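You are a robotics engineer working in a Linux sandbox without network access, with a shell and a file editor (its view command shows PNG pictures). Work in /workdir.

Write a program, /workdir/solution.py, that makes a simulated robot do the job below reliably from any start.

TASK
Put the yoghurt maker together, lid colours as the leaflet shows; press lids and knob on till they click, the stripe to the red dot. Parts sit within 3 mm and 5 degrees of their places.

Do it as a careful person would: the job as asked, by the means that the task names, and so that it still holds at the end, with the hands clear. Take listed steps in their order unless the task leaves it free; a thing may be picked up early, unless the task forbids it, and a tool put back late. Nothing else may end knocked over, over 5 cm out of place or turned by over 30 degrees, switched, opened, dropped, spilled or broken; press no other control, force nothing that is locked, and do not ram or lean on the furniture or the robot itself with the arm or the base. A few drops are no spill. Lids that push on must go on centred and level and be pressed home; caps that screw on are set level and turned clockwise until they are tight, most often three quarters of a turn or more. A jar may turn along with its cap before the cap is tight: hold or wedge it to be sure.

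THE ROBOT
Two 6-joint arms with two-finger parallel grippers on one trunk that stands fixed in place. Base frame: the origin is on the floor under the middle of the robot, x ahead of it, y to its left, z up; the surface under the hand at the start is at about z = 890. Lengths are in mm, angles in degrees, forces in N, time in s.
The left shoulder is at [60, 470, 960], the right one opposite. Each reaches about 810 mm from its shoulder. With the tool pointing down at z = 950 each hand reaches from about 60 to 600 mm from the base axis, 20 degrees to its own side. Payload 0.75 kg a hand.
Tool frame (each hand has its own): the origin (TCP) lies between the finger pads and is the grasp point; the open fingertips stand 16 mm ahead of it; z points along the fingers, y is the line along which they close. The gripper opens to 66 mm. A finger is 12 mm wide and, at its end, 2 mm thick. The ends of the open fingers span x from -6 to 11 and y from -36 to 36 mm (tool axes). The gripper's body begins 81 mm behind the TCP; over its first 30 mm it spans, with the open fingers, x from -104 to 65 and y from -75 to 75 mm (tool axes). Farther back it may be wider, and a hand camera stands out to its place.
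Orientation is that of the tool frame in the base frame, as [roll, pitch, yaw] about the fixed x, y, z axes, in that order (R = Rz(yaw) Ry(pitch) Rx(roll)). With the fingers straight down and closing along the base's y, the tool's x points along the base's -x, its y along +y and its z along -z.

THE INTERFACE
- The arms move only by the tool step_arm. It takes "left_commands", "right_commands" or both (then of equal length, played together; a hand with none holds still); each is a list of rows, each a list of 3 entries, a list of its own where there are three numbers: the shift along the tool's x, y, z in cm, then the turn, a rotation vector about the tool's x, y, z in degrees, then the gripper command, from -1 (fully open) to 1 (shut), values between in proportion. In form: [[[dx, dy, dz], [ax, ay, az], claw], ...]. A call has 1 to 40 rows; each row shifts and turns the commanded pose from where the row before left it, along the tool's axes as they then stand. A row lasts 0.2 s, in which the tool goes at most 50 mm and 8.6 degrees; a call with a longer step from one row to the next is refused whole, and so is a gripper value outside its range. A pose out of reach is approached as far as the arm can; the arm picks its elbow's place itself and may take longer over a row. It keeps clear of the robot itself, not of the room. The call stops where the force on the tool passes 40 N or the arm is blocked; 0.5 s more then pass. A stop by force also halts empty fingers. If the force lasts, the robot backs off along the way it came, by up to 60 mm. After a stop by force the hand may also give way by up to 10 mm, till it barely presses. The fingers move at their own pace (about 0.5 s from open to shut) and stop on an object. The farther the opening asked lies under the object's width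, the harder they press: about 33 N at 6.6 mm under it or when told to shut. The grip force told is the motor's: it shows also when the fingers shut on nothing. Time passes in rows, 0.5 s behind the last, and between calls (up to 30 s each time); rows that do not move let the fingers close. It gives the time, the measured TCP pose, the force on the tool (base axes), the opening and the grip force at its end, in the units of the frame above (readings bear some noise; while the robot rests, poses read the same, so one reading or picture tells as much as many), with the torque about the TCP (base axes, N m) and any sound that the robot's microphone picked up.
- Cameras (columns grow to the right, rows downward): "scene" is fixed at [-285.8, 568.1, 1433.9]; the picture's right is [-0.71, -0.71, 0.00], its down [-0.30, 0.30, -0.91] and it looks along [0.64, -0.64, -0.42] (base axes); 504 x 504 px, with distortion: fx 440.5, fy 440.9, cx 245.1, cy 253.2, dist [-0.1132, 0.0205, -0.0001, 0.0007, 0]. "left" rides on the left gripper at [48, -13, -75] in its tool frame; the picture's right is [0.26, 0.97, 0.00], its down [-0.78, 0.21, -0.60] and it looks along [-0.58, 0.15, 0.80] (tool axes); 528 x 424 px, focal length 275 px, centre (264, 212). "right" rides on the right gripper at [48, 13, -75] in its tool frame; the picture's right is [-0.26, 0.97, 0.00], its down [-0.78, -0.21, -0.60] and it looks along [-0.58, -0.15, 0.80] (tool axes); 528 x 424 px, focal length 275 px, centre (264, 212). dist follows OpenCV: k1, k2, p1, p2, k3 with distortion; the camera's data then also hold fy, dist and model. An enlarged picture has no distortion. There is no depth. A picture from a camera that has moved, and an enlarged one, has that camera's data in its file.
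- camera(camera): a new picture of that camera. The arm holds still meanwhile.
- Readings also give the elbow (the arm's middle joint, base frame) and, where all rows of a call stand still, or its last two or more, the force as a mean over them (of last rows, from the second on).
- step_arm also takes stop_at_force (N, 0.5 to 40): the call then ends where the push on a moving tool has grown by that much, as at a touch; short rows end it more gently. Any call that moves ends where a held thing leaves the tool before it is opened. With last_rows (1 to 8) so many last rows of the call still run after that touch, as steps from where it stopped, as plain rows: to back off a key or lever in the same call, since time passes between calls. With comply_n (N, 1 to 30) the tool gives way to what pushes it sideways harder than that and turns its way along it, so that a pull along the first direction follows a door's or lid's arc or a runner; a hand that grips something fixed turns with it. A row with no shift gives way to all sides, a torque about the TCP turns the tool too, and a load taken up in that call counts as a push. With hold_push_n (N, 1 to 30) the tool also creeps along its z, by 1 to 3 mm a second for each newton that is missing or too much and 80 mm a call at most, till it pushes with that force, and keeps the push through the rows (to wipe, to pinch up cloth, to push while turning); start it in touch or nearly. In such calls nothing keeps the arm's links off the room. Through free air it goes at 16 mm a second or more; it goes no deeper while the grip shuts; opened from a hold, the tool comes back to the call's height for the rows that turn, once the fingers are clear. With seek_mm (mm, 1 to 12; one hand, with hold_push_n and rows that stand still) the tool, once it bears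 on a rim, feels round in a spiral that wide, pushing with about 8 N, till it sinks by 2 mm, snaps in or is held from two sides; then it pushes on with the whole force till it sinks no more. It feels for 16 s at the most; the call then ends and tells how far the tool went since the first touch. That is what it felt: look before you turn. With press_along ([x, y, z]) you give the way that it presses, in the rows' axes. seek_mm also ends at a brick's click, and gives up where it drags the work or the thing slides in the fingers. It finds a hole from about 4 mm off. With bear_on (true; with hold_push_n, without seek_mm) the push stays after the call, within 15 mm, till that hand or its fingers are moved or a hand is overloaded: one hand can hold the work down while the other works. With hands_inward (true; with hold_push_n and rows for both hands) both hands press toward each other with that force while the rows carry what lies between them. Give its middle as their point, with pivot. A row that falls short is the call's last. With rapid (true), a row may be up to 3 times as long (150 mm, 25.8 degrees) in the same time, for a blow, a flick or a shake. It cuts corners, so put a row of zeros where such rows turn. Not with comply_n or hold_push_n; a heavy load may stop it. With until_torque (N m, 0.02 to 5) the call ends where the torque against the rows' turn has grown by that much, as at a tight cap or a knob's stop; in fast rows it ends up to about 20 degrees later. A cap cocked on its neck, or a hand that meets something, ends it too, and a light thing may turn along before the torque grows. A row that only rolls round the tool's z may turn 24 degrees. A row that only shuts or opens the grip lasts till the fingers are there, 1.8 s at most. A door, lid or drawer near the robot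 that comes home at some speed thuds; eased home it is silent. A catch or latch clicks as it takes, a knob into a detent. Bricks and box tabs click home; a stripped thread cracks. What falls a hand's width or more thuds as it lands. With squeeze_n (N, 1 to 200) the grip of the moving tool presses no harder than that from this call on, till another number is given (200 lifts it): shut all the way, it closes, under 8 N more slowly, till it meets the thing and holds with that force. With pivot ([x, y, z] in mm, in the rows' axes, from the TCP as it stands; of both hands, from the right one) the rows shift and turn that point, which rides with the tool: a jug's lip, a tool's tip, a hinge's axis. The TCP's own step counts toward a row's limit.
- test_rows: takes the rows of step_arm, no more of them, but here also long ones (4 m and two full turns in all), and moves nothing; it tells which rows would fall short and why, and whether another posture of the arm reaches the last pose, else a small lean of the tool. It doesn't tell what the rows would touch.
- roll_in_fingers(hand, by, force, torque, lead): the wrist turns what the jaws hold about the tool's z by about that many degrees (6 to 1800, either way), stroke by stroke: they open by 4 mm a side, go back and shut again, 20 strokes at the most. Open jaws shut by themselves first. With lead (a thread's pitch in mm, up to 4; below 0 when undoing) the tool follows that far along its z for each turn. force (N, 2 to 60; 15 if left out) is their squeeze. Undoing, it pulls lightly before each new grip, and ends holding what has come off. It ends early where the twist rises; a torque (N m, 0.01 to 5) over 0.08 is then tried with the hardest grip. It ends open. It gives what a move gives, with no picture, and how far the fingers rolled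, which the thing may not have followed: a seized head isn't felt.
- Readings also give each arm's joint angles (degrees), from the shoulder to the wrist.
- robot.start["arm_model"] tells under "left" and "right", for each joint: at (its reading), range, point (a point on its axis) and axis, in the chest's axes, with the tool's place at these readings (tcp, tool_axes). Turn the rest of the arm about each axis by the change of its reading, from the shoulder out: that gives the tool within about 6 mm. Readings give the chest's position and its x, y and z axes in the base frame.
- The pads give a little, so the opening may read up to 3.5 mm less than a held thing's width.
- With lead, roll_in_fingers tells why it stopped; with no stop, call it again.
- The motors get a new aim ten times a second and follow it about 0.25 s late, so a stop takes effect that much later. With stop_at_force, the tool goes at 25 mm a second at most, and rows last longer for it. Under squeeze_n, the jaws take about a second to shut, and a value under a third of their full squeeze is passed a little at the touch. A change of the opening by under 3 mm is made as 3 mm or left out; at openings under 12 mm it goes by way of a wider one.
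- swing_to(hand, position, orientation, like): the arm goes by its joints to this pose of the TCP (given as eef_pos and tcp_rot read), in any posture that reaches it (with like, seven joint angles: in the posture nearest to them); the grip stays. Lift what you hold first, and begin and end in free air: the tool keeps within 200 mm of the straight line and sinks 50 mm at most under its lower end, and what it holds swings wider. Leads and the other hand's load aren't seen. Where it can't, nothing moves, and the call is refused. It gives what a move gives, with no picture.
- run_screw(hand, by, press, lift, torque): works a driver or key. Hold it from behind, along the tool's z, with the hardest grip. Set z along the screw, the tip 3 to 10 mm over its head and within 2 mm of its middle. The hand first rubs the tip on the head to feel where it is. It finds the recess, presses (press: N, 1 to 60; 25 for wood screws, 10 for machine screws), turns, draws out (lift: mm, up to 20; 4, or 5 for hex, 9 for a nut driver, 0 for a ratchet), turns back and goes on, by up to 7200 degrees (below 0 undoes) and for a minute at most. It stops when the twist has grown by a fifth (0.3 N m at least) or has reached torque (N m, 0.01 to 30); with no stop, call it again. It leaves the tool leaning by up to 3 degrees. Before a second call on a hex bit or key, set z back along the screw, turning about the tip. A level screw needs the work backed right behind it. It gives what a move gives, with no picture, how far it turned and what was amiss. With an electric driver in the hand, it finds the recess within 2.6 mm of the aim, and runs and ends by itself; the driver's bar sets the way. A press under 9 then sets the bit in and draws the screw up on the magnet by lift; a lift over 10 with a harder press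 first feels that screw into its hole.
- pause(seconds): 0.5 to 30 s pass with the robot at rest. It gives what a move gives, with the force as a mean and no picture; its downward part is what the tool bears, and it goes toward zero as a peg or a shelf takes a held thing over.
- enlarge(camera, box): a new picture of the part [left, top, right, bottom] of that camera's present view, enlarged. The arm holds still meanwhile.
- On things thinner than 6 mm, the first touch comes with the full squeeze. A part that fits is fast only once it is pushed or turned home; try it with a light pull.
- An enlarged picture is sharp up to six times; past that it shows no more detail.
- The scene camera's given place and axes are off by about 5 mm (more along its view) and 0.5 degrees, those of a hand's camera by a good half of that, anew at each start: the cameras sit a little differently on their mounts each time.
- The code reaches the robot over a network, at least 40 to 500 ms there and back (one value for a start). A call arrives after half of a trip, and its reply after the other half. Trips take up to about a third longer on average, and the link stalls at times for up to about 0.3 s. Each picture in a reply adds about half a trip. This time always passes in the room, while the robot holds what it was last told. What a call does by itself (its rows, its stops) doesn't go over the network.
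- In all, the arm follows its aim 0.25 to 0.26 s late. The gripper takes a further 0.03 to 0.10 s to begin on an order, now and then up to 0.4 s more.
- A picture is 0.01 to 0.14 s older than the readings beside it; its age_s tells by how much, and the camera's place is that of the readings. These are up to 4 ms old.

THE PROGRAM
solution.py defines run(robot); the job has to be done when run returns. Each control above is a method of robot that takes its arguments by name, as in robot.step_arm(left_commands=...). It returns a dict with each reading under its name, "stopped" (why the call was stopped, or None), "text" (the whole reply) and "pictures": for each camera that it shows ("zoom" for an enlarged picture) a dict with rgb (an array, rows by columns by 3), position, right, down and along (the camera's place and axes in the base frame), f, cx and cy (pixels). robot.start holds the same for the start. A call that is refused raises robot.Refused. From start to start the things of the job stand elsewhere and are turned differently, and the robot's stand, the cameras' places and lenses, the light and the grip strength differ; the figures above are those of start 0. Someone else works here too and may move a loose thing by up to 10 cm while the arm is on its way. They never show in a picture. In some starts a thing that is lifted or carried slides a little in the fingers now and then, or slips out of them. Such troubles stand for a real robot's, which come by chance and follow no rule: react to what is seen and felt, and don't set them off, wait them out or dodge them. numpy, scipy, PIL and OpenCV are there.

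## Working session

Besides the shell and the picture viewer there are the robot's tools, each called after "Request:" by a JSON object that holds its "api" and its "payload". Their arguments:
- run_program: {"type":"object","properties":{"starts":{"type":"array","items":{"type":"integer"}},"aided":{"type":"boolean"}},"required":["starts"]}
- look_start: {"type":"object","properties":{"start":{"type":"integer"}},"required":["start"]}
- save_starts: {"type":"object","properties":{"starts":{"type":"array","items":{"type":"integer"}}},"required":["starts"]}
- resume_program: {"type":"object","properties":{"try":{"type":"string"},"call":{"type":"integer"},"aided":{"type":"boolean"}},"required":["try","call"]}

Start 0 reads:
clock: 0.0
left_eef_pos: [396.8, 469.8, 1112.0]
left_tcp_rot: [179.9, -0.5, -179.9]
left_ft_force: [-0.1, -0.3, -0.7]
left_moment: [-0.01, 0.02, 0.0]
left_grip_width: 65.9
left_gripper_force: 0.1
left_joint angles: [0.1, -3.2, 0.0, 83.8, -0.1, 100.0, 0.1]
left_elbow: [103.2, 470.1, 1263.0]
right_eef_pos: [343.6, -318.8, 1116.8]
right_tcp_rot: [-179.7, -0.4, -179.9]
right_ft_force: [0.1, -0.5, 0.1]
right_moment: [0.02, -0.02, 0.04]
right_grip_width: 65.9
right_gripper_force: 0.1
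right_joint angles: [28.1, -6.0, 0.0, 86.0, -0.1, 100.5, 28.0]
right_elbow: [84.9, -456.9, 1264.9]
chest position: [0.0, 0.0, 959.8]
chest axes: [[1.0, 0.0, 0.0], [0.0, 1.0, 0.0], [0.0, 0.0, 1.0]]
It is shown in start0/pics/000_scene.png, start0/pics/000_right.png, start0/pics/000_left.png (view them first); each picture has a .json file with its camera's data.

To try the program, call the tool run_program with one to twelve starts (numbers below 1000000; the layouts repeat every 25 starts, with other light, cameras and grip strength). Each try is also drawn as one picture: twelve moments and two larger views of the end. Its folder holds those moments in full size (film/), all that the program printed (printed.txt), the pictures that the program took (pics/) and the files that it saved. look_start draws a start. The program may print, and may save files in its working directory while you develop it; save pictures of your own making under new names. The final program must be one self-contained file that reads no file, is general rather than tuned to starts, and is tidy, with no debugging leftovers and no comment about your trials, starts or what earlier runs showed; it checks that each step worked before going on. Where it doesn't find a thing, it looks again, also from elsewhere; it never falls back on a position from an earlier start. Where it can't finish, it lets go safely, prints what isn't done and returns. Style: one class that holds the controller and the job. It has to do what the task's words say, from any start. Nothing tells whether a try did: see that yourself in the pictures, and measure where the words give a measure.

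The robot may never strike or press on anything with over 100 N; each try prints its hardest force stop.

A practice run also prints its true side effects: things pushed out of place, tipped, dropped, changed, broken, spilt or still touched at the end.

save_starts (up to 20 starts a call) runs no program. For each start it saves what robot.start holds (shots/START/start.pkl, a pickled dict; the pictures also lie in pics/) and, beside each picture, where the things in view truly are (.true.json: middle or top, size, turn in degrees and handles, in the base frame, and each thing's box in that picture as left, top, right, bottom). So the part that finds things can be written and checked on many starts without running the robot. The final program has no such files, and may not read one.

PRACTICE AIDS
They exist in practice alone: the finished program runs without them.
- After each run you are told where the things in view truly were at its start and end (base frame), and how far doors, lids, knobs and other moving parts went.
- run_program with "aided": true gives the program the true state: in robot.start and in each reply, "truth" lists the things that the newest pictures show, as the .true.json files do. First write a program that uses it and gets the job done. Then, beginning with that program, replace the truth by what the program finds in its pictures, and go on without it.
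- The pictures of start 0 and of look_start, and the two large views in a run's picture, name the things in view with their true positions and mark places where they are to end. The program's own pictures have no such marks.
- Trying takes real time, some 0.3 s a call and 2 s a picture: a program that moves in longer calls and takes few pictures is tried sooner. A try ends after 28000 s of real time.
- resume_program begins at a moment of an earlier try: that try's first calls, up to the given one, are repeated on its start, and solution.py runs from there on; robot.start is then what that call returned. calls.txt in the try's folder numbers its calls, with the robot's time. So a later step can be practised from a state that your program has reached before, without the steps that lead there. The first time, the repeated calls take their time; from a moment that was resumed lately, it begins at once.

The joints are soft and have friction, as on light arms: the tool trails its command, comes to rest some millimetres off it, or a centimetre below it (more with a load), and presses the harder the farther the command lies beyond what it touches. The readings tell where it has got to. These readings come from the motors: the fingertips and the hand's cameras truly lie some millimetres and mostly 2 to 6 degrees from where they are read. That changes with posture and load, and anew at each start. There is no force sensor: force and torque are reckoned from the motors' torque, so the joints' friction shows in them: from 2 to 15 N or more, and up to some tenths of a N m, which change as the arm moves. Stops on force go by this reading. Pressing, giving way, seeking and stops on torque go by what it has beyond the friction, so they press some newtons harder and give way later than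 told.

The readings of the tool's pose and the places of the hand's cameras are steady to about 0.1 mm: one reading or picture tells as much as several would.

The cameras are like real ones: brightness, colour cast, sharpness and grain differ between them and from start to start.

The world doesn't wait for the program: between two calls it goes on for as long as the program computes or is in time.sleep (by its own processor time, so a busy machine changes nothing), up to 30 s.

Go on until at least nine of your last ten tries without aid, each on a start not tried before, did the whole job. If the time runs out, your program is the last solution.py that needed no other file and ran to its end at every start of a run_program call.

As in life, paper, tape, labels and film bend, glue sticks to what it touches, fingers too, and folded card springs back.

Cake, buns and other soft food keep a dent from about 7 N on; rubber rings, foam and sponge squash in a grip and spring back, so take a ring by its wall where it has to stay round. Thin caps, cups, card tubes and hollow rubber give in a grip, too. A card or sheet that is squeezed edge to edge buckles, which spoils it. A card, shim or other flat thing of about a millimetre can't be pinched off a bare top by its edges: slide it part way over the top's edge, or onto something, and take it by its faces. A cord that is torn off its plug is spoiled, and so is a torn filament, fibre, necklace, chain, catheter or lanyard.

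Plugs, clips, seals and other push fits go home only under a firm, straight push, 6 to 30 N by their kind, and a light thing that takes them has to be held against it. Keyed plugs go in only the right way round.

```bash
cd /workdir; ls -laR . | head -50; for f in start0/pics/*.json; do echo $f; cat $f; echo; done; nproc; free -g; python3 -c "import cv2, scipy, numpy; print(cv2.__version__, scipy.__version__, numpy.__version__)"
```

```text
.:
total 16
drwxr-xr-x  4 agent agent 4096 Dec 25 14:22 .
drwxr-xr-x 22 root  root  4096 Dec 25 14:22 ..
drwxr-xr-x  2 agent agent 4096 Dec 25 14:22 pics
drwxr-xr-x  3 agent agent 4096 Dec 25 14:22 start0

./pics:
total 8
drwxr-xr-x 2 agent agent 4096 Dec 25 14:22 .
drwxr-xr-x 4 agent agent 4096 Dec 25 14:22 ..

./start0:
total 12
drwxr-xr-x 3 agent agent 4096 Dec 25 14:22 .
drwxr-xr-x 4 agent agent 4096 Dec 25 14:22 ..
drwxr-xr-x 2 agent agent 4096 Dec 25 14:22 pics

./start0/pics:
total 956
drwxr-xr-x 2 agent agent   4096 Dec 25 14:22 .
drwxr-xr-x 3 agent agent   4096 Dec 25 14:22 ..
-rw-r--r-- 1 agent agent    193 Jan  1  1970 000_left.json
-rw-r--r-- 1 agent agent 213669 Jan  1  1970 000_left.png
-rw-r--r-- 1 agent agent    196 Jan  1  1970 000_right.json
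-rw-r--r-- 1 agent agent 328412 Jan  1  1970 000_right.png
-rw-r--r-- 1 agent agent    277 Jan  1  1970 000_scene.json
-rw-r--r-- 1 agent agent 407770 Jan  1  1970 000_scene.png
start0/pics/000_left.json
{"position": [348.9, 457.2, 1187.2], "right": [-0.259, 0.9659, 0.003], "down": [0.7809, 0.2076, 0.5891], "along": [0.5684, 0.1549, -0.808], "f": 274.6, "cx": 264.0, "cy": 212.0, "age_s": 0.071}
start0/pics/000_right.json
{"position": [295.8, -304.9, 1192.4], "right": [0.2532, 0.9674, -0.008], "down": [0.781, -0.1995, 0.5918], "along": [0.571, -0.1561, -0.8061], "f": 274.6, "cx": 264.0, "cy": 212.0, "age_s": 0.072}
start0/pics/000_scene.json
{"position": [-285.8, 568.1, 1433.9], "right": [-0.7088, -0.7054, 0.0], "down": [-0.2983, 0.2997, -0.9062], "along": [0.6393, -0.6423, -0.4228], "f": 440.5, "cx": 245.1, "cy": 253.2, "fy": 440.9, "dist": [-0.1132, 0.0205, -0.0001, 0.0007, 0], "model": "radial", "age_s": 0.079}
2
               total        used        free      shared  buff/cache   available
Mem:               3           0           3           0           0           3
Swap:              0           0           0
4.12.0 1.16.1 2.3.5
```

View /workdir/start0/pics/000_scene.png

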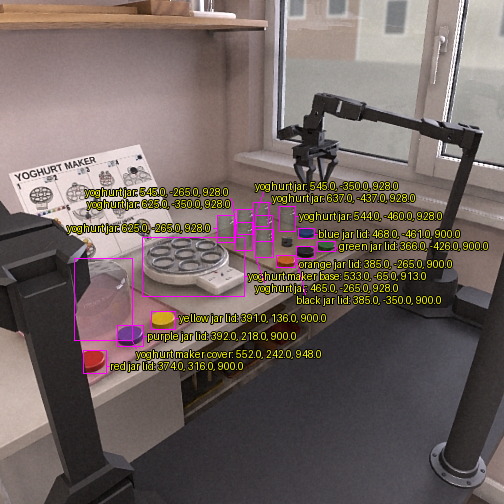

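View /workdir/start0/pics/000_right.png

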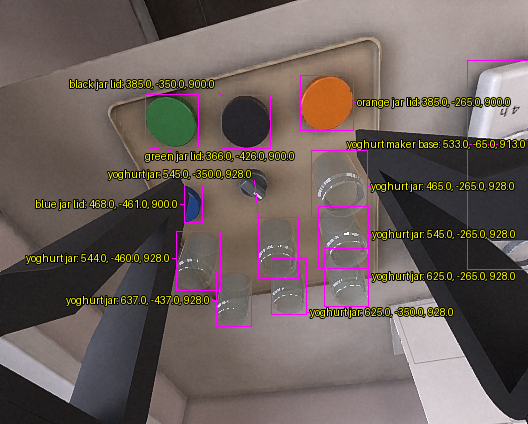

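View /workdir/start0/pics/000_left.png

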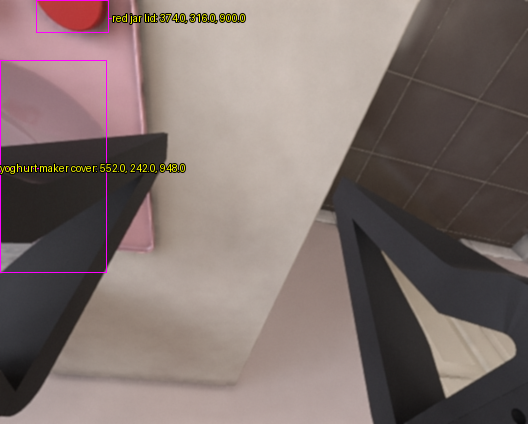

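Request:
{"api": "save_starts", "payload": {"starts": [0,1,2,3,4,5,6,7,8,9,10,11,12,13,14,15,16,17,18,19]}}

```text
shots/0: start.pkl, pics/000_scene.true.json, pics/000_right.true.json, pics/000_left.true.json
shots/1: start.pkl, pics/000_scene.true.json, pics/000_right.true.json, pics/000_left.true.json
shots/2: start.pkl, pics/000_scene.true.json, pics/000_right.true.json, pics/000_left.true.json
shots/3: start.pkl, pics/000_scene.true.json, pics/000_right.true.json, pics/000_left.true.json
shots/4: start.pkl, pics/000_scene.true.json, pics/000_right.true.json, pics/000_left.true.json
shots/5: start.pkl, pics/000_scene.true.json, pics/000_right.true.json, pics/000_left.true.json
shots/6: start.pkl, pics/000_scene.true.json, pics/000_right.true.json, pics/000_left.true.json
shots/7: start.pkl, pics/000_scene.true.json, pics/000_right.true.json, pics/000_left.true.json
shots/8: start.pkl, pics/000_scene.true.json, pics/000_right.true.json, pics/000_left.true.json
shots/9: start.pkl, pics/000_scene.true.json, pics/000_right.true.json, pics/000_left.true.json
shots/10: start.pkl, pics/000_scene.true.json, pics/000_right.true.json, pics/000_left.true.json
shots/11: start.pkl, pics/000_scene.true.json, pics/000_right.true.json, pics/000_left.true.json
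shots/12: start.pkl, pics/000_scene.true.json, pics/000_right.true.json, pics/000_left.true.json
shots/13: start.pkl, pics/000_scene.true.json, pics/000_right.true.json, pics/000_left.true.json
shots/14: start.pkl, pics/000_scene.true.json, pics/000_right.true.json, pics/000_left.true.json
shots/15: start.pkl, pics/000_scene.true.json, pics/000_right.true.json, pics/000_left.true.json
shots/16: start.pkl, pics/000_scene.true.json, pics/000_right.true.json, pics/000_left.true.json
shots/17: start.pkl, pics/000_scene.true.json, pics/000_right.true.json, pics/000_left.true.json
shots/18: start.pkl, pics/000_scene.true.json, pics/000_right.true.json, pics/000_left.true.json
shots/19: start.pkl, pics/000_scene.true.json, pics/000_right.true.json, pics/000_left.true.json
```

Request:
{"api": "look_start", "payload": {"start": 1}}

```text
clock: 0.0
left_eef_pos: [396.8, 469.3, 1113.1]
left_tcp_rot: [179.9, -0.6, -180.0]
left_ft_force: [-0.4, 0.3, -0.3]
left_moment: [0.03, -0.03, 0.03]
left_grip_width: 66.0
left_gripper_force: 0.1
left_joint angles: [0.2, -3.1, 0.0, 83.5, -0.1, 100.3, 0.1]
left_elbow: [102.9, 469.9, 1262.9]
right_eef_pos: [328.8, -321.4, 1117.3]
right_tcp_rot: [-179.7, -0.4, -179.9]
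right_ft_force: [0.0, 0.0, -0.6]
right_moment: [0.02, -0.01, -0.02]
right_grip_width: 66.0
right_gripper_force: 0.1
right_joint angles: [29.0, -8.8, 0.0, 88.9, 0.0, 100.3, 28.8]
right_elbow: [71.9, -464.0, 1266.0]
chest position: [-0.1, 0.0, 960.1]
chest axes: [[1.0, 0.0, 0.0], [0.0, 1.0, 0.0], [0.0, 0.0, 1.0]]
pictures: runs/002_start1/pics/000_scene.png, runs/002_start1/pics/000_right.png, runs/002_start1/pics/000_left.png
```

```bash
cd /workdir; ls -R shots/0 runs; for f in shots/0/pics/*.true.json; do echo $f; cat $f; echo; done; python3 -c "
import pickle
d=pickle.load(open('shots/0/start.pkl','rb'))
for k,v in d.items():
    if k=='pictures':
        for c,p in v.items(): print(c,{a:(b if a!='rgb' else b.shape) for a,b in p.items()})
    else: print(k,':',v)
"
```

```text
runs:
002_start1

runs/002_start1:
pics

runs/002_start1/pics:
000_left.json
000_left.png
000_right.json
000_right.png
000_scene.json
000_scene.png

shots/0:
pics
start.pkl

shots/0/pics:
000_left.json
000_left.png
000_left.true.json
000_right.json
000_right.png
000_right.true.json
000_scene.json
000_scene.png
000_scene.true.json
shots/0/pics/000_left.true.json
{"time_s": 0.0, "things": [{"name": "yoghurt maker base", "centre": [533.0, -65.0, 913.0], "size": [228.0, 288.0, 46.0], "yaw": -89.0, "tilt": 0, "foot_top_z": [890.0, 936.0]}, {"name": "yoghurt jar", "centre": [625.0, -265.0, 928.0], "size": [50.0, 50.0, 68.0], "yaw": -90.0, "tilt": 0, "foot_top_z": [894.0, 962.0]}, {"name": "yoghurt jar", "centre": [625.0, -350.0, 928.0], "size": [50.0, 50.0, 68.0], "yaw": -90.0, "tilt": 0, "foot_top_z": [894.0, 962.0]}, {"name": "yoghurt jar", "centre": [637.0, -437.0, 928.0], "size": [50.0, 50.0, 68.0], "yaw": -36.0, "tilt": 0, "foot_top_z": [894.0, 962.0]}, {"name": "yoghurt jar", "centre": [545.0,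 -265.0, 928.0], "size": [50.0, 50.0, 68.0], "yaw": -90.0, "tilt": 0, "foot_top_z": [894.0, 962.0]}, {"name": "yoghurt jar", "centre": [545.0, -350.0, 928.0], "size": [50.0, 50.0, 68.0], "yaw": -90.0, "tilt": 0, "foot_top_z": [894.0, 962.0]}, {"name": "yoghurt jar", "centre": [544.0, -460.0, 928.0], "size": [50.0, 50.0, 68.0], "yaw": -179.0, "tilt": 0, "foot_top_z": [894.0, 962.0]}, {"name": "yoghurt jar", "centre": [465.0, -265.0, 928.0], "size": [50.0, 50.0, 68.0], "yaw": -90.0, "tilt": 0, "foot_top_z": [894.0, 962.0]}, {"name": "yoghurt maker cover", "centre": [552.0, 242.0, 948.0], "size": [220.0, 220.0, 109.0], "yaw": -85.0, "tilt": 0, "foot_top_z": [894.0, 1003.0], "box": [0, 60, 106, 272]}, {"name": "red jar lid", "centre": [374.0, 316.0, 900.0], "size": [52.0, 52.0, 13.0], "yaw": -85.0, "tilt": 0, "foot_top_z": [894.0, 907.0], "box": [36, 0, 108, 32]}, {"name": "orange jar lid", "centre": [385.0, -265.0, 900.0], "size": [52.0, 52.0, 13.0], "yaw": -90.0, "tilt": 0, "foot_top_z": [894.0, 907.0]}, {"name": "yellow jar lid", "centre": [391.0, 136.0, 900.0], "size": [52.0, 52.0, 13.0], "yaw": -85.0, "tilt": 0, "foot_top_z": [894.0, 907.0]}, {"name": "green jar lid", "centre": [366.0, -426.0, 900.0], "size": [52.0, 52.0, 13.0], "yaw": 35.0, "tilt": 0, "foot_top_z": [894.0, 907.0]}, {"name": "blue jar lid", "centre": [468.0, -461.0, 900.0], "size": [52.0, 52.0, 13.0], "yaw": 67.0, "tilt": 0, "foot_top_z": [894.0, 907.0]}, {"name": "purple jar lid", "centre": [392.0, 218.0, 900.0], "size": [52.0, 52.0, 13.0], "yaw": -113.0, "tilt": 0, "foot_top_z": [894.0, 907.0]}, {"name": "black jar lid", "centre": [385.0, -350.0, 900.0], "size": [52.0, 52.0, 13.0], "yaw": -90.0, "tilt": 0, "foot_top_z": [894.0, 907.0]}]}
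shots/0/pics/000_right.true.json
{"time_s": 0.0, "things": [{"name": "yoghurt maker base", "centre": [533.0, -65.0, 913.0], "size": [228.0, 288.0, 46.0], "yaw": -89.0, "tilt": 0, "foot_top_z": [890.0, 936.0], "box": [467, 60, 528, 269]}, {"name": "yoghurt jar", "centre": [625.0, -265.0, 928.0], "size": [50.0, 50.0, 68.0], "yaw": -90.0, "tilt": 0, "foot_top_z": [894.0, 962.0], "box": [324, 248, 368, 306]}, {"name": "yoghurt jar", "centre": [625.0, -350.0, 928.0], "size": [50.0, 50.0, 68.0], "yaw": -90.0, "tilt": 0, "foot_top_z": [894.0, 962.0], "box": [271, 258, 306, 314]}, {"name": "yoghurt jar", "centre": [637.0, -437.0, 928.0], "size": [50.0, 50.0, 68.0], "yaw": -36.0, "tilt": 0, "foot_top_z": [894.0, 962.0], "box": [216, 271, 251, 326]}, {"name": "yoghurt jar", "centre": [545.0, -265.0, 928.0], "size": [50.0, 50.0, 68.0], "yaw": -90.0, "tilt": 0, "foot_top_z": [894.0, 962.0], "box": [318, 206, 368, 268]}, {"name": "yoghurt jar", "centre": [545.0, -350.0, 928.0], "size": [50.0, 50.0, 68.0], "yaw": -90.0, "tilt": 0, "foot_top_z": [894.0, 962.0], "box": [258, 217, 298, 278]}, {"name": "yoghurt jar", "centre": [544.0, -460.0, 928.0], "size": [50.0, 50.0, 68.0], "yaw": -179.0, "tilt": 0, "foot_top_z": [894.0, 962.0], "box": [176, 231, 220, 290]}, {"name": "yoghurt jar", "centre": [465.0, -265.0, 928.0], "size": [50.0, 50.0, 68.0], "yaw": -90.0, "tilt": 0, "foot_top_z": [894.0, 962.0], "box": [311, 150, 367, 217]}, {"name": "yoghurt maker cover", "centre": [552.0, 242.0, 948.0], "size": [220.0, 220.0, 109.0], "yaw": -85.0, "tilt": 0, "foot_top_z": [894.0, 1003.0]}, {"name": "red jar lid", "centre": [374.0, 316.0, 900.0], "size": [52.0, 52.0, 13.0], "yaw": -85.0, "tilt": 0, "foot_top_z": [894.0, 907.0]}, {"name": "orange jar lid", "centre": [385.0, -265.0, 900.0], "size": [52.0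, 52.0, 13.0], "yaw": -90.0, "tilt": 0, "foot_top_z": [894.0, 907.0], "box": [300, 75, 353, 130]}, {"name": "yellow jar lid", "centre": [391.0, 136.0, 900.0], "size": [52.0, 52.0, 13.0], "yaw": -85.0, "tilt": 0, "foot_top_z": [894.0, 907.0]}, {"name": "green jar lid", "centre": [366.0, -426.0, 900.0], "size": [52.0, 52.0, 13.0], "yaw": 35.0, "tilt": 0, "foot_top_z": [894.0, 907.0], "box": [145, 94, 198, 147]}, {"name": "blue jar lid", "centre": [468.0, -461.0, 900.0], "size": [52.0, 52.0, 13.0], "yaw": 67.0, "tilt": 0, "foot_top_z": [894.0, 907.0], "box": [184, 185, 202, 222]}, {"name": "purple jar lid", "centre": [392.0, 218.0, 900.0], "size": [52.0, 52.0, 13.0], "yaw": -113.0, "tilt": 0, "foot_top_z": [894.0, 907.0]}, {"name": "black jar lid", "centre": [385.0, -350.0, 900.0], "size": [52.0, 52.0, 13.0], "yaw": -90.0, "tilt": 0, "foot_top_z": [894.0, 907.0], "box": [221, 95, 270, 148]}]}
shots/0/pics/000_scene.true.json
{"time_s": 0.0, "things": [{"name": "yoghurt maker base", "centre": [533.0, -65.0, 913.0], "size": [228.0, 288.0, 46.0], "yaw": -89.0, "tilt": 0, "foot_top_z": [890.0, 936.0], "box": [142, 237, 244, 296]}, {"name": "yoghurt jar", "centre": [625.0, -265.0, 928.0], "size": [50.0, 50.0, 68.0], "yaw": -90.0, "tilt": 0, "foot_top_z": [894.0, 962.0], "box": [217, 215, 234, 242]}, {"name": "yoghurt jar", "centre": [625.0, -350.0, 928.0], "size": [50.0, 50.0, 68.0], "yaw": -90.0, "tilt": 0, "foot_top_z": [894.0, 962.0], "box": [237, 209, 253, 234]}, {"name": "yoghurt jar", "centre": [637.0, -437.0, 928.0], "size": [50.0, 50.0, 68.0], "yaw": -36.0, "tilt": 0, "foot_top_z": [894.0, 962.0], "box": [253, 202, 268, 226]}, {"name": "yoghurt jar", "centre": [545.0, -265.0, 928.0], "size": [50.0, 50.0, 68.0], "yaw": -90.0, "tilt": 0, "foot_top_z": [894.0, 962.0], "box":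 [235, 222, 252, 250]}, {"name": "yoghurt jar", "centre": [545.0, -350.0, 928.0], "size": [50.0, 50.0, 68.0], "yaw": -90.0, "tilt": 0, "foot_top_z": [894.0, 962.0], "box": [255, 215, 272, 241]}, {"name": "yoghurt jar", "centre": [544.0, -460.0, 928.0], "size": [50.0, 50.0, 68.0], "yaw": -179.0, "tilt": 0, "foot_top_z": [894.0, 962.0], "box": [279, 206, 295, 231]}, {"name": "yoghurt jar", "centre": [465.0, -265.0, 928.0], "size": [50.0, 50.0, 68.0], "yaw": -90.0, "tilt": 0, "foot_top_z": [894.0, 962.0], "box": [255, 229, 273, 257]}, {"name": "yoghurt maker cover", "centre": [552.0, 242.0, 948.0], "size": [220.0, 220.0, 109.0], "yaw": -85.0, "tilt": 0, "foot_top_z": [894.0, 1003.0], "box": [74, 258, 132, 340]}, {"name": "red jar lid", "centre": [374.0, 316.0, 900.0], "size": [52.0, 52.0, 13.0], "yaw": -85.0, "tilt": 0, "foot_top_z": [894.0, 907.0], "box": [83, 350, 106, 373]}, {"name": "orange jar lid", "centre": [385.0, -265.0, 900.0], "size": [52.0, 52.0, 13.0], "yaw": -90.0, "tilt": 0, "foot_top_z": [894.0, 907.0], "box": [276, 255, 295, 267]}, {"name": "yellow jar lid", "centre": [391.0, 136.0, 900.0], "size": [52.0, 52.0, 13.0], "yaw": -85.0, "tilt": 0, "foot_top_z": [894.0, 907.0], "box": [151, 311, 175, 329]}, {"name": "green jar lid", "centre": [366.0, -426.0, 900.0], "size": [52.0, 52.0, 13.0], "yaw": 35.0, "tilt": 0, "foot_top_z": [894.0, 907.0], "box": [317, 241, 335, 251]}, {"name": "blue jar lid", "centre": [468.0, -461.0, 900.0], "size": [52.0, 52.0, 13.0], "yaw": 67.0, "tilt": 0, "foot_top_z": [894.0, 907.0], "box": [298, 228, 314, 238]}, {"name": "purple jar lid", "centre": [392.0, 218.0, 900.0], "size": [52.0, 52.0, 13.0], "yaw": -113.0, "tilt": 0, "foot_top_z": [894.0, 907.0], "box": [117, 325, 143, 346]}, {"name": "black jar lid", "centre": [385.0, -350.0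, 900.0], "size": [52.0, 52.0, 13.0], "yaw": -90.0, "tilt": 0, "foot_top_z": [894.0, 907.0], "box": [296, 246, 314, 258]}]}
stopped : None
text : clock: 0.0
left_eef_pos: [396.8, 469.8, 1112.0]
left_tcp_rot: [179.9, -0.5, -179.9]
left_ft_force: [-0.1, -0.3, -0.7]
left_moment: [-0.01, 0.02, 0.0]
left_grip_width: 65.9
left_gripper_force: 0.1
left_joint angles: [0.1, -3.2, 0.0, 83.8, -0.1, 100.0, 0.1]
left_elbow: [103.2, 470.1, 1263.0]
right_eef_pos: [343.6, -318.8, 1116.8]
right_tcp_rot: [-179.7, -0.4, -179.9]
right_ft_force: [0.1, -0.5, 0.1]
right_moment: [0.02, -0.02, 0.04]
right_grip_width: 65.9
right_gripper_force: 0.1
right_joint angles: [28.1, -6.0, 0.0, 86.0, -0.1, 100.5, 28.0]
right_elbow: [84.9, -456.9, 1264.9]
chest position: [0.0, 0.0, 959.8]
chest axes: [[1.0, 0.0, 0.0], [0.0, 1.0, 0.0], [0.0, 0.0, 1.0]]
clock : 0.0
left_eef_pos : [396.8, 469.8, 1112.0]
left_tcp_rot : [179.9, -0.5, -179.9]
left_ft_force : [-0.1, -0.3, -0.7]
left_moment : [-0.01, 0.02, 0.0]
left_grip_width : 65.9
left_gripper_force : 0.1
left_joint angles : [0.1, -3.2, 0.0, 83.8, -0.1, 100.0, 0.1]
left_elbow : [103.2, 470.1, 1263.0]
right_eef_pos : [343.6, -318.8, 1116.8]
right_tcp_rot : [-179.7, -0.4, -179.9]
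right_ft_force : [0.1, -0.5, 0.1]
right_moment : [0.02, -0.02, 0.04]
right_grip_width : 65.9
right_gripper_force : 0.1
right_joint angles : [28.1, -6.0, 0.0, 86.0, -0.1, 100.5, 28.0]
right_elbow : [84.9, -456.9, 1264.9]
chest position : [0.0, 0.0, 959.8]
chest axes : [[1.0, 0.0, 0.0], [0.0, 1.0, 0.0], [0.0, 0.0, 1.0]]
scene {'position': array([-285.8,  568.1, 1433.9]), 'right': array([-0.7088, -0.7054,  0.    ]), 'down': array([-0.2983,  0.2997, -0.9062]), 'along': array([ 0.6393, -0.6423, -0.4228]), 'f': 440.5, 'cx': 245.1, 'cy': 253.2, 'fy': 440.9, 'dist': array([-1.132e-01,  2.050e-02, -1.000e-04,  7.000e-04,  0.000e+00]), 'model': 'radial', 'age_s': 0.079, 'rgb': (504, 504, 3)}
right {'position': array([ 295.8, -304.9, 1192.4]), 'right': array([ 0.2532,  0.9674, -0.008 ]), 'down': array([ 0.781 , -0.1995,  0.5918]), 'along': array([ 0.571 , -0.1561, -0.8061]), 'f': 274.6, 'cx': 264.0, 'cy': 212.0, 'age_s': 0.072, 'rgb': (424, 528, 3)}
left {'position': array([ 348.9,  457.2, 1187.2]), 'right': array([-0.259 ,  0.9659,  0.003 ]), 'down': array([0.7809, 0.2076, 0.5891]), 'along': array([ 0.5684,  0.1549, -0.808 ]), 'f': 274.6, 'cx': 264.0, 'cy': 212.0, 'age_s': 0.071, 'rgb': (424, 528, 3)}
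arm_model : {'left': {'at': [0.08, -3.17, 0.0, 83.77, -0.08, 99.97, 0.11], 'range': [[-175.0, 175.0], [-104.0, 70.0], [0.0, 0.0], [2.0, 178.0], [-175.0, 175.0], [-105.0, 126.0], [-175.0, 175.0]], 'point': [[60.0, 470.0, -48.1], [60.0, 470.0, 0.0], [60.0, 470.0, 0.0], [102.9, 469.9, 302.8], [300.2, 469.6, 335.5], [398.9, 469.5, 351.8], [397.8, 469.6, 247.1]], 'axis': [[0.0, 0.0, -1.0], [0.0015, 1.0, 0.0], [0.0, 0.0, 0.0], [0.0015, 1.0, 0.0], [-0.9866, 0.0015, -0.1633], [0.0013, 1.0, 0.0013], [0.01, -0.0013, 1.0]], 'slides': [False, False, False, False, False, False, False], 'tcp': [396.9, 469.8, 152.1], 'tool_axes': [[-1.0, -0.0014, 0.0092], [-0.0014, 1.0, 0.0013], [-0.0092, 0.0013, -1.0]]}, 'right': {'at': [28.11, -6.0, 0.0, 86.0, -0.07, 100.55, 28.0], 'range': [[-175.0, 175.0], [-104.0, 70.0], [0.0, 0.0], [2.0, 178.0], [-175.0, 175.0], [-105.0, 126.0], [-175.0, 175.0]], 'point': [[60.0, -470.0, -48.0], [60.0, -470.0, 0.0], [60.0, -470.0, 0.0], [84.6, -456.9, 304.6], [258.3, -364.1, 339.3], [345.2, -317.6, 356.7], [344.4, -318.2, 251.9]], 'axis': [[0.0, 0.0, 1.0], [-0.4712, 0.882, 0.0], [0.0, 0.0, 0.0], [-0.4712, 0.882, 0.0], [0.8686, 0.464, 0.1737], [-0.471, 0.8821, -0.0012], [-0.0079, -0.0055, -1.0]], 'slides': [False, False, False, False, False, False, False], 'tcp': [343.7, -318.8, 156.9], 'tool_axes': [[-1.0, -0.0009, 0.0071], [-0.001, 1.0, -0.0055], [-0.0071, -0.0055, -1.0]]}}
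```

Request:
{"api": "save_starts", "payload": {"starts": [20,21,22,23,24]}}

```text
shots/20: start.pkl, pics/000_scene.true.json, pics/000_right.true.json, pics/000_left.true.json
shots/21: start.pkl, pics/000_scene.true.json, pics/000_right.true.json, pics/000_left.true.json
shots/22: start.pkl, pics/000_scene.true.json, pics/000_right.true.json, pics/000_left.true.json
shots/23: start.pkl, pics/000_scene.true.json, pics/000_right.true.json, pics/000_left.true.json
shots/24: start.pkl, pics/000_scene.true.json, pics/000_right.true.json, pics/000_left.true.json
```

```bash
cd /workdir; mkdir -p tools view; cat > tools/mont.py <<'E'
import sys, cv2, numpy as np
def mont(files, out, cols=3, scale=1.0, labels=None):
    ims=[cv2.imread(f) if isinstance(f,str) else f for f in files]
    h=max(i.shape[0] for i in ims); w=max(i.shape[1] for i in ims)
    rows=(len(ims)+cols-1)//cols
    M=np.zeros((rows*h,cols*w,3),np.uint8)
    for k,i in enumerate(ims):
        r,c=divmod(k,cols); M[r*h:r*h+i.shape[0],c*w:c*w+i.shape[1]]=i
        lab=labels[k] if labels else (files[k].split('/')[-1] if isinstance(files[k],str) else str(k))
        cv2.putText(M,lab,(c*w+4,r*h+14),0,0.5,(0,255,255),1)
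    if scale!=1: M=cv2.resize(M,None,fx=scale,fy=scale,interpolation=cv2.INTER_AREA if scale<1 else cv2.INTER_CUBIC)
    cv2.imwrite(out,M)
if __name__=='__main__':
    mont(sys.argv[4:],sys.argv[1],int(sys.argv[2]),float(sys.argv[3]))
E
python3 tools/mont.py view/a.png 3 1 shots/{0,1,2,3,4,5,6,7,8}/pics/000_scene.png
python3 - <<'E'
import json,pickle
for s in range(25):
    t=json.load(open(f'shots/{s}/pics/000_scene.true.json'))['things']
    d=pickle.load(open(f'shots/{s}/start.pkl','rb'))
    print(s,'L',d['left_eef_pos'],'R',d['right_eef_pos'],'cam',d['pictures']['scene']['position'])
    print('   ',' '.join(f"{x['name'].replace('yoghurt ','').replace('maker ','').replace(' jar lid','')}({x['centre'][0]:.0f},{x['centre'][1]:.0f}"+(f",z{x['foot_top_z']},{x['yaw']}" if 'maker' in x['name'] else '')+")" for x in t))
E
```

```text
0 L [396.8, 469.8, 1112.0] R [343.6, -318.8, 1116.8] cam [-285.8  568.1 1433.9]
    base(533,-65,z[890.0, 936.0],-89.0) jar(625,-265) jar(625,-350) jar(637,-437) jar(545,-265) jar(545,-350) jar(544,-460) jar(465,-265) cover(552,242,z[894.0, 1003.0],-85.0) red(374,316) orange(385,-265) yellow(391,136) green(366,-426) blue(468,-461) purple(392,218) black(385,-350)
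1 L [396.8, 469.3, 1113.1] R [328.8, -321.4, 1117.3] cam [ 228.4  927.8 1236.3]
    base(468,-20,z[890.0, 936.0],-88.0) jar(625,-215) jar(625,-300) jar(625,-385) jar(545,-215) jar(545,-300) jar(550,-403) jar(465,-215) cover(551,273,z[894.0, 1003.0],-89.0) red(379,360) orange(385,-215) yellow(382,180) green(385,-385) blue(465,-385) purple(359,290) black(385,-300)
2 L [300.6, 470.2, 1157.9] R [313.8, -276.7, 1167.9] cam [  11.   868.3 1231. ]
    base(481,-11,z[890.0, 936.0],-86.0) jar(625,-215) jar(625,-300) jar(612,-398) jar(545,-215) jar(545,-300) jar(545,-385) jar(473,-205) cover(552,283,z[894.0, 1003.0],-88.0) red(372,384) orange(398,-213) yellow(386,186) green(385,-385) blue(465,-385) purple(396,295) black(385,-300)
3 L [300.6, 470.1, 1158.0] R [293.7, -299.1, 1184.6] cam [ 355.7 1295.3 1340.6]
    base(510,-11,z[890.0, 936.0],-92.0) jar(625,-215) jar(625,-300) jar(625,-385) jar(545,-215) jar(545,-300) jar(545,-385) jar(479,-219) cover(555,280,z[894.0, 1003.0],-90.0) red(373,356) orange(385,-215) yellow(385,190) green(385,-409) blue(465,-385) purple(385,280) black(385,-300)
4 L [396.9, 470.7, 1113.6] R [307.8, -283.5, 1117.4] cam [ -14.   877.  1287.5]
    base(469,-11,z[890.0, 936.0],-95.0) jar(640,-216) jar(625,-300) jar(625,-385) jar(553,-210) jar(545,-300) jar(545,-385) jar(465,-215) cover(555,300,z[894.0, 1003.0],-85.0) red(393,391) orange(385,-215) yellow(393,195) green(385,-385) blue(474,-395) purple(385,285) black(386,-280)
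5 L [397.1, 470.3, 1111.4] R [343.9, -346.6, 1116.6] cam [-602.7 1408.  1351.6]
    base(521,-9,z[890.0, 936.0],-97.0) jar(625,-215) jar(628,-290) jar(751,-400) jar(545,-215) jar(545,-300) jar(545,-385) jar(462,-191) cover(555,280,z[894.0, 1003.0],-90.0) red(385,370) orange(385,-215) yellow(385,190) green(367,-405) blue(465,-385) purple(385,280) black(385,-300)
6 L [287.1, 46.2, 1116.2] R [323.7, -312.3, 1118.5] cam [-829.9 1576.6 1882.7]
    base(485,-7,z[890.0, 936.0],-84.0) jar(625,-215) jar(641,-304) jar(631,-410) jar(530,-201) jar(545,-300) jar(545,-385) jar(465,-215) cover(540,284,z[894.0, 1003.0],-89.0) red(368,371) orange(385,-215) yellow(371,191) green(385,-385) blue(465,-385) purple(349,267) black(393,-308)
7 L [396.6, 470.7, 1111.9] R [317.7, -271.5, 1117.6] cam [-209.4  664.9 1472.8]
    base(464,-16,z[890.0, 936.0],-88.0) jar(625,-215) jar(625,-300) jar(784,-423) jar(545,-215) jar(548,-318) jar(545,-385) jar(465,-215) cover(546,271,z[894.0, 1003.0],-87.0) red(362,353) orange(385,-215) green(385,-385) blue(465,-385) purple(377,261) black(385,-300) timer knob(447,-303)
8 L [396.3, 469.7, 1113.0] R [310.7, -353.7, 1117.4] cam [ 226.7  334.8 2033.6]
    base(491,-56,z[890.0, 936.0],-96.0) jar(625,-265) jar(625,-350) jar(761,-458) jar(545,-265) jar(545,-350) jar(545,-435) jar(465,-265) cover(555,230,z[894.0, 1003.0],-90.0) red(385,320) orange(385,-265) yellow(385,140) green(385,-435) blue(465,-435) purple(395,215) black(385,-350)
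9 L [396.6, 469.1, 1111.3] R [345.0, -305.1, 1116.4] cam [-174.6  906.9 1917.2]
    base(515,-13,z[890.0, 936.0],-90.0) jar(625,-215) jar(615,-288) jar(782,-406) jar(533,-205) jar(545,-300) jar(545,-385) jar(465,-215) cover(544,275,z[894.0, 1003.0],-88.0) red(371,359) orange(385,-215) yellow(377,179) green(385,-385) blue(465,-385) purple(374,269) black(370,-286)
10 L [300.4, 470.5, 1157.3] R [288.3, -304.2, 1181.3] cam [ -33.6 1199.4 1347.2]
    base(571,-70,z[890.0, 936.0],-93.0) jar(675,-265) jar(665,-339) jar(677,-455) jar(595,-265) jar(595,-350) jar(595,-435) jar(515,-265) cover(597,213,z[894.0, 1003.0],-91.0) red(428,305) orange(435,-265) yellow(426,125) green(435,-435) blue(515,-435) purple(436,199) black(435,-350)
11 L [300.6, 470.1, 1157.9] R [301.8, -289.6, 1157.2] cam [-225.3 1601.  1502.1]
    base(506,-63,z[890.0, 936.0],-94.0) jar(615,-265) jar(613,-350) jar(801,-434) jar(535,-263) jar(533,-348) jar(532,-433) jar(460,-236) cover(547,223,z[894.0, 1003.0],-92.0) red(380,320) orange(375,-261) yellow(374,140) green(372,-431) blue(452,-432) purple(377,230) black(387,-342)
12 L [396.7, 469.7, 1112.0] R [334.4, -251.6, 1116.5] cam [ -17.1  891.8 1283.3]
    base(469,-14,z[890.0, 936.0],-96.0) jar(625,-215) jar(642,-291) jar(775,-388) jar(545,-215) jar(545,-300) jar(545,-385) jar(463,-203) cover(537,289,z[894.0, 1003.0],-88.0) red(363,372) orange(385,-215) yellow(370,192) green(376,-410) blue(465,-385) purple(370,292) black(385,-300)
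13 L [397.1, 469.6, 1112.8] R [310.4, -281.2, 1116.9] cam [ -39.2  858.3 1218.9]
    base(505,-16,z[890.0, 936.0],-87.0) jar(625,-215) jar(641,-296) jar(637,-395) jar(545,-215) jar(545,-300) jar(545,-385) jar(465,-215) cover(528,308,z[894.0, 1003.0],5.0) red(351,358) orange(385,-215) yellow(383,189) green(374,-401) blue(465,-385) purple(377,279) black(385,-300)
14 L [397.0, 469.6, 1139.1] R [283.4, -212.4, 1145.4] cam [ 208.2 -283.7 2013.6]
    base(495,-20,z[890.0, 936.0],-91.0) jar(625,-215) jar(625,-300) jar(732,-397) jar(545,-215) jar(543,-315) jar(545,-385) jar(465,-215) cover(558,263,z[894.0, 1003.0],-90.0) red(392,365) orange(385,-215) yellow(388,173) green(385,-385) blue(465,-385) purple(388,263) black(385,-300)
15 L [396.8, 469.5, 1112.1] R [328.2, -259.8, 1116.6] cam [  71.1  925.3 1333.5]
    base(522,-22,z[890.0, 936.0],-87.0) jar(625,-215) jar(625,-300) jar(735,-391) jar(545,-215) jar(545,-300) jar(545,-385) jar(465,-215) cover(537,285,z[894.0, 1003.0],-89.0) red(369,364) orange(385,-215) yellow(369,191) green(385,-385) blue(465,-385) purple(367,281) black(385,-300)
16 L [397.0, 469.3, 1113.4] R [384.1, -390.8, 1116.7] cam [-608.4 1922.  1604.5]
    base(562,-61,z[890.0, 936.0],-89.0) jar(675,-265) jar(675,-350) jar(774,-470) jar(611,-266) jar(595,-350) jar(595,-435) jar(532,-265) cover(588,218,z[894.0, 1003.0],-90.0) red(412,295) orange(435,-265) yellow(419,127) green(435,-435) blue(515,-435) purple(418,217) black(435,-350)
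17 L [396.5, 470.5, 1113.0] R [358.0, -444.3, 1117.7] cam [  52.   879.8 1346.8]
    base(530,-112,z[890.0, 936.0],-95.0) jar(625,-315) jar(625,-400) jar(622,-504) jar(553,-294) jar(545,-400) jar(545,-485) jar(461,-334) cover(555,180,z[894.0, 1003.0],-90.0) red(385,270) orange(385,-315) yellow(385,90) green(367,-460) blue(465,-485) purple(385,180) black(381,-381)
18 L [286.8, 44.5, 1115.1] R [298.0, -294.4, 1185.7] cam [ 137.1  907.4 1234.1]
    base(507,-3,z[890.0, 936.0],-90.0) jar(625,-215) jar(625,-300) jar(801,-386) jar(551,-197) jar(545,-300) jar(538,-411) jar(465,-215) cover(553,272,z[894.0, 1003.0],-91.0) red(384,364) orange(373,-233) yellow(382,184) green(385,-385) blue(465,-385) purple(383,274) black(385,-300)
19 L [285.9, 51.6, 1114.6] R [385.7, -350.2, 1117.1] cam [ -97.3 1186.9 1345.5]
    base(492,-22,z[890.0, 936.0],-90.0) jar(645,-226) jar(644,-305) jar(797,-404) jar(545,-215) jar(526,-300) jar(545,-385) jar(465,-215) cover(549,283,z[894.0, 1003.0],-85.0) red(375,369) orange(385,-215) yellow(386,180) green(385,-385) blue(465,-385) purple(372,287) black(370,-291)
20 L [300.2, 470.4, 1158.0] R [313.1, -277.9, 1161.0] cam [-496.6  787.  1511.6]
    base(471,1,z[890.0, 936.0],-91.0) jar(625,-215) jar(627,-327) jar(727,-445) jar(545,-215) jar(545,-300) jar(545,-385) jar(465,-215) cover(555,280,z[894.0, 1003.0],-90.0) red(385,370) orange(385,-215) yellow(385,190) green(401,-391) blue(465,-385) purple(385,280) black(385,-300)
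21 L [300.4, 469.9, 1157.4] R [272.2, -227.0, 1159.4] cam [ -55.8 1227.4 1276.4]
    base(514,-5,z[890.0, 936.0],-85.0) jar(625,-215) jar(625,-300) jar(645,-401) jar(560,-198) jar(545,-300) jar(547,-401) jar(483,-194) cover(544,270,z[894.0, 1003.0],177.0) red(385,370) orange(385,-215) yellow(385,190) green(385,-385) blue(465,-385) purple(385,280) black(385,-300)
22 L [300.0, 469.7, 1158.2] R [304.1, -288.0, 1169.5] cam [-705.2 1297.1 1402.6]
    base(509,-70,z[890.0, 936.0],-90.0) jar(625,-265) jar(625,-350) jar(731,-436) jar(545,-265) jar(559,-333) jar(536,-446) jar(465,-265) cover(538,225,z[894.0, 1003.0],-91.0) red(378,329) orange(385,-265) yellow(367,137) green(369,-418) blue(443,-461) purple(353,248) black(385,-350)
23 L [300.4, 470.1, 1157.7] R [309.5, -282.3, 1154.1] cam [-538.7  747.1 1605.5]
    base(508,-11,z[890.0, 936.0],-94.0) jar(625,-215) jar(625,-300) jar(645,-405) jar(545,-215) jar(545,-300) jar(545,-385) jar(465,-215) cover(540,276,z[894.0, 1003.0],-88.0) red(378,369) orange(385,-215) yellow(373,180) green(385,-385) blue(465,-385) purple(370,270) black(385,-300)
24 L [300.2, 469.7, 1157.9] R [281.7, -310.0, 1151.0] cam [   4.3 1246.8 1278.9]
    base(538,-18,z[890.0, 936.0],-90.0) jar(617,-216) jar(617,-282) jar(609,-401) jar(537,-216) jar(537,-301) jar(537,-386) jar(459,-198) cover(545,258,z[894.0, 1003.0],-91.0) red(377,352) orange(377,-216) yellow(373,172) green(377,-386) blue(457,-386) purple(374,276) black(377,-301)
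```

View /workdir/view/a.png

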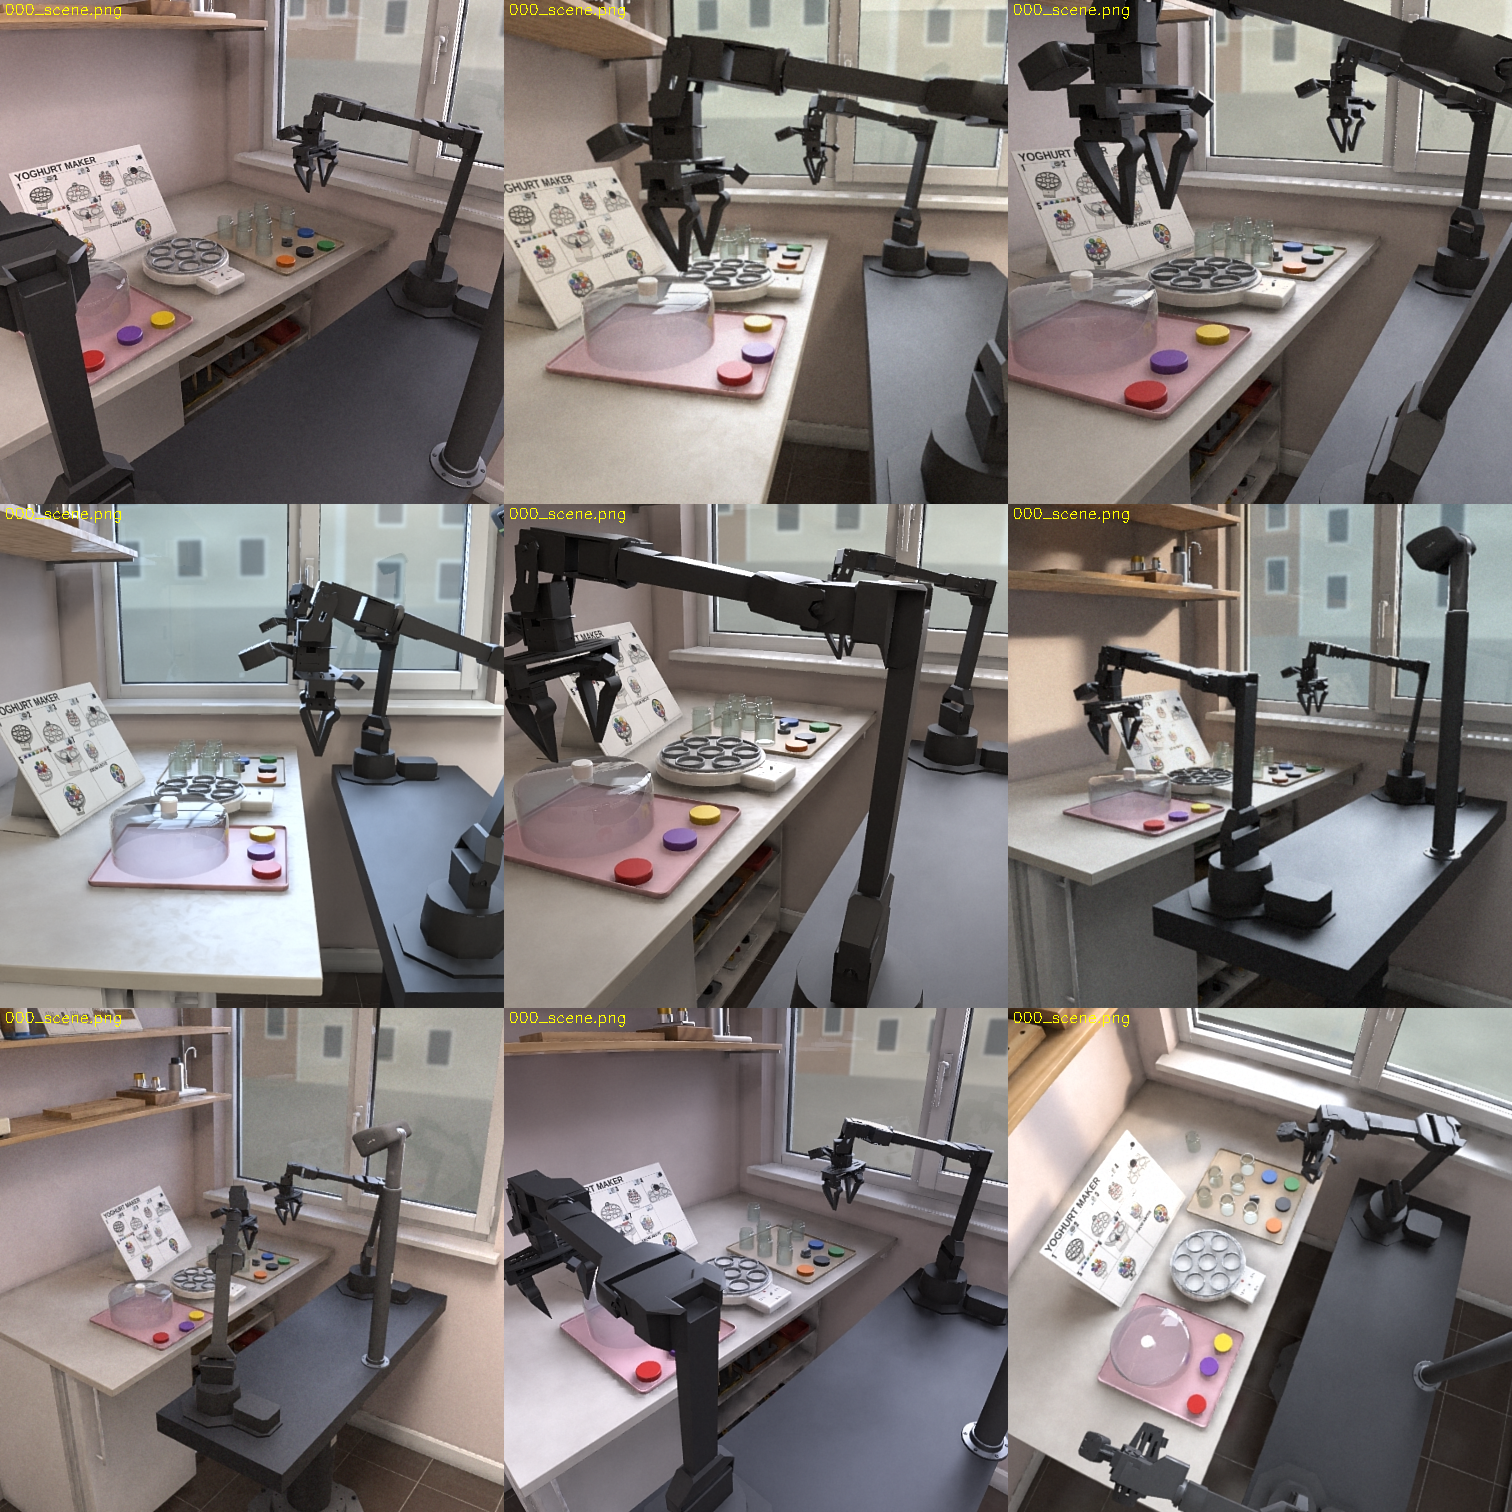

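```bash
cd /workdir; cat > solution.py <<'E'
import numpy as np
from scipy.spatial.transform import Rotation as Rot
def run(robot):
    r=robot.enlarge(camera='scene',box=[0,130,190,320])
    r=robot.enlarge(camera='scene',box=[0,140,90,230])
    r=robot.enlarge(camera='scene',box=[70,140,160,230])
    r=robot.enlarge(camera='scene',box=[90,190,180,280])
    r=robot.enlarge(camera='scene',box=[30,190,120,280])
    r=robot.enlarge(camera='scene',box=[135,210,255,330])
    print(r.keys())
    print(r['text'])
    print({k:v for k,v in r['pictures']['zoom'].items() if k!='rgb'}, r['pictures']['zoom']['rgb'].shape)
    r=robot.swing_to(hand='right',position=[450,-60,1100],orientation=[180,0,180])
    print(r['text'])
    r=robot.camera(camera='right')
    print(r['text'])
    r=robot.step_arm(right_commands=[[[0,0,0],[0,8,0],-1]]*5)
    print(r['text'], r['pictures'].keys())
    r=robot.camera(camera='right')
    r=robot.step_arm(right_commands=[[[0,0,0],[0,-8,0],-1]]*9)
    print(r['text'], r['pictures'].keys())
    r=robot.camera(camera='right')
    r=robot.enlarge(camera='right',box=[164,112,364,312])
    print({k:v for k,v in r['pictures']['zoom'].items() if k!='rgb'}, r['pictures']['zoom']['rgb'].shape)
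E
```

```text
(no output)
```

Request:
{"api": "run_program", "payload": {"starts": [0], "aided": true}}

```text
start 0: the program crashed; ended at 2 s after 7 calls; force stops 0; side effects: none; picture: runs/004_start0/film.png
truly, at the start (base frame, mm): yoghurt maker base middle [533.0, -65.0, 913.0], turned -89.0 degrees; yoghurt jar middle [625.0, -265.0, 928.0], turned -90.0 degrees; yoghurt jar middle [625.0, -350.0, 928.0], turned -90.0 degrees; yoghurt jar middle [637.0, -437.0, 928.0], turned -36.0 degrees; yoghurt jar middle [545.0, -265.0, 928.0], turned -90.0 degrees; yoghurt jar middle [545.0, -350.0, 928.0], turned -90.0 degrees; yoghurt jar middle [544.0, -460.0, 928.0], turned -179.0 degrees; yoghurt jar middle [465.0, -265.0, 928.0], turned -90.0 degrees; yoghurt maker cover middle [552.0, 242.0, 948.0], turned -85.0 degrees; red jar lid middle [374.0, 316.0, 900.0], turned -85.0 degrees; orange jar lid middle [385.0, -265.0, 900.0], turned -90.0 degrees; yellow jar lid middle [391.0, 136.0, 900.0], turned -85.0 degrees; green jar lid middle [366.0, -426.0, 900.0], turned 35.0 degrees; blue jar lid middle [468.0, -461.0, 900.0], turned 67.0 degrees; purple jar lid middle [392.0, 218.0, 900.0], turned -113.0 degrees; black jar lid middle [385.0, -350.0, 900.0], turned -90.0 degrees
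truly, at the end (base frame, mm): yoghurt maker base middle [533.0, -65.0, 913.0], turned -89.0 degrees; yoghurt jar middle [625.0, -265.0, 928.0], turned -90.0 degrees; yoghurt jar middle [625.0, -350.0, 928.0], turned -90.0 degrees; yoghurt jar middle [637.0, -437.0, 928.0], turned -36.0 degrees; yoghurt jar middle [545.0, -265.0, 928.0], turned -90.0 degrees; yoghurt jar middle [545.0, -350.0, 928.0], turned -90.0 degrees; yoghurt jar middle [544.0, -460.0, 928.0], turned -179.0 degrees; yoghurt jar middle [465.0, -265.0, 928.0], turned -90.0 degrees; yoghurt maker cover middle [552.0, 242.0, 948.0], turned -85.0 degrees; red jar lid middle [374.0, 316.0, 900.0], turned -85.0 degrees; orange jar lid middle [385.0, -265.0, 900.0], turned -90.0 degrees; yellow jar lid middle [391.0, 136.0, 900.0], turned -85.0 degrees; green jar lid middle [366.0, -426.0, 900.0], turned 35.0 degrees; blue jar lid middle [468.0, -461.0, 900.0], turned 67.0 degrees; purple jar lid middle [392.0, 218.0, 900.0], turned -113.0 degrees; black jar lid middle [385.0, -350.0, 900.0], turned -90.0 degrees
dict_keys(['stopped', 'text', '4.16 times; it has an f, cx and cy of its own', 'truth', 'pictures'])
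4.16 times; it has an f, cx and cy of its own
{'position': array([-285.8,  568.1, 1433.9]), 'right': array([-0.7088, -0.7054,  0.    ]), 'down': array([-0.2983,  0.2997, -0.9062]), 'along': array([ 0.6393, -0.6423, -0.4228]), 'f': 1831.0, 'cx': 462.8, 'cy': 181.2, 'age_s': 0.076} (504, 504, 3)
Traceback (most recent call last):
  File "solution.py", line 13, in run
    r=robot.swing_to(hand='right',position=[450,-60,1100],orientation=[180,0,180])
Refused: it found no way there; nothing moved
```

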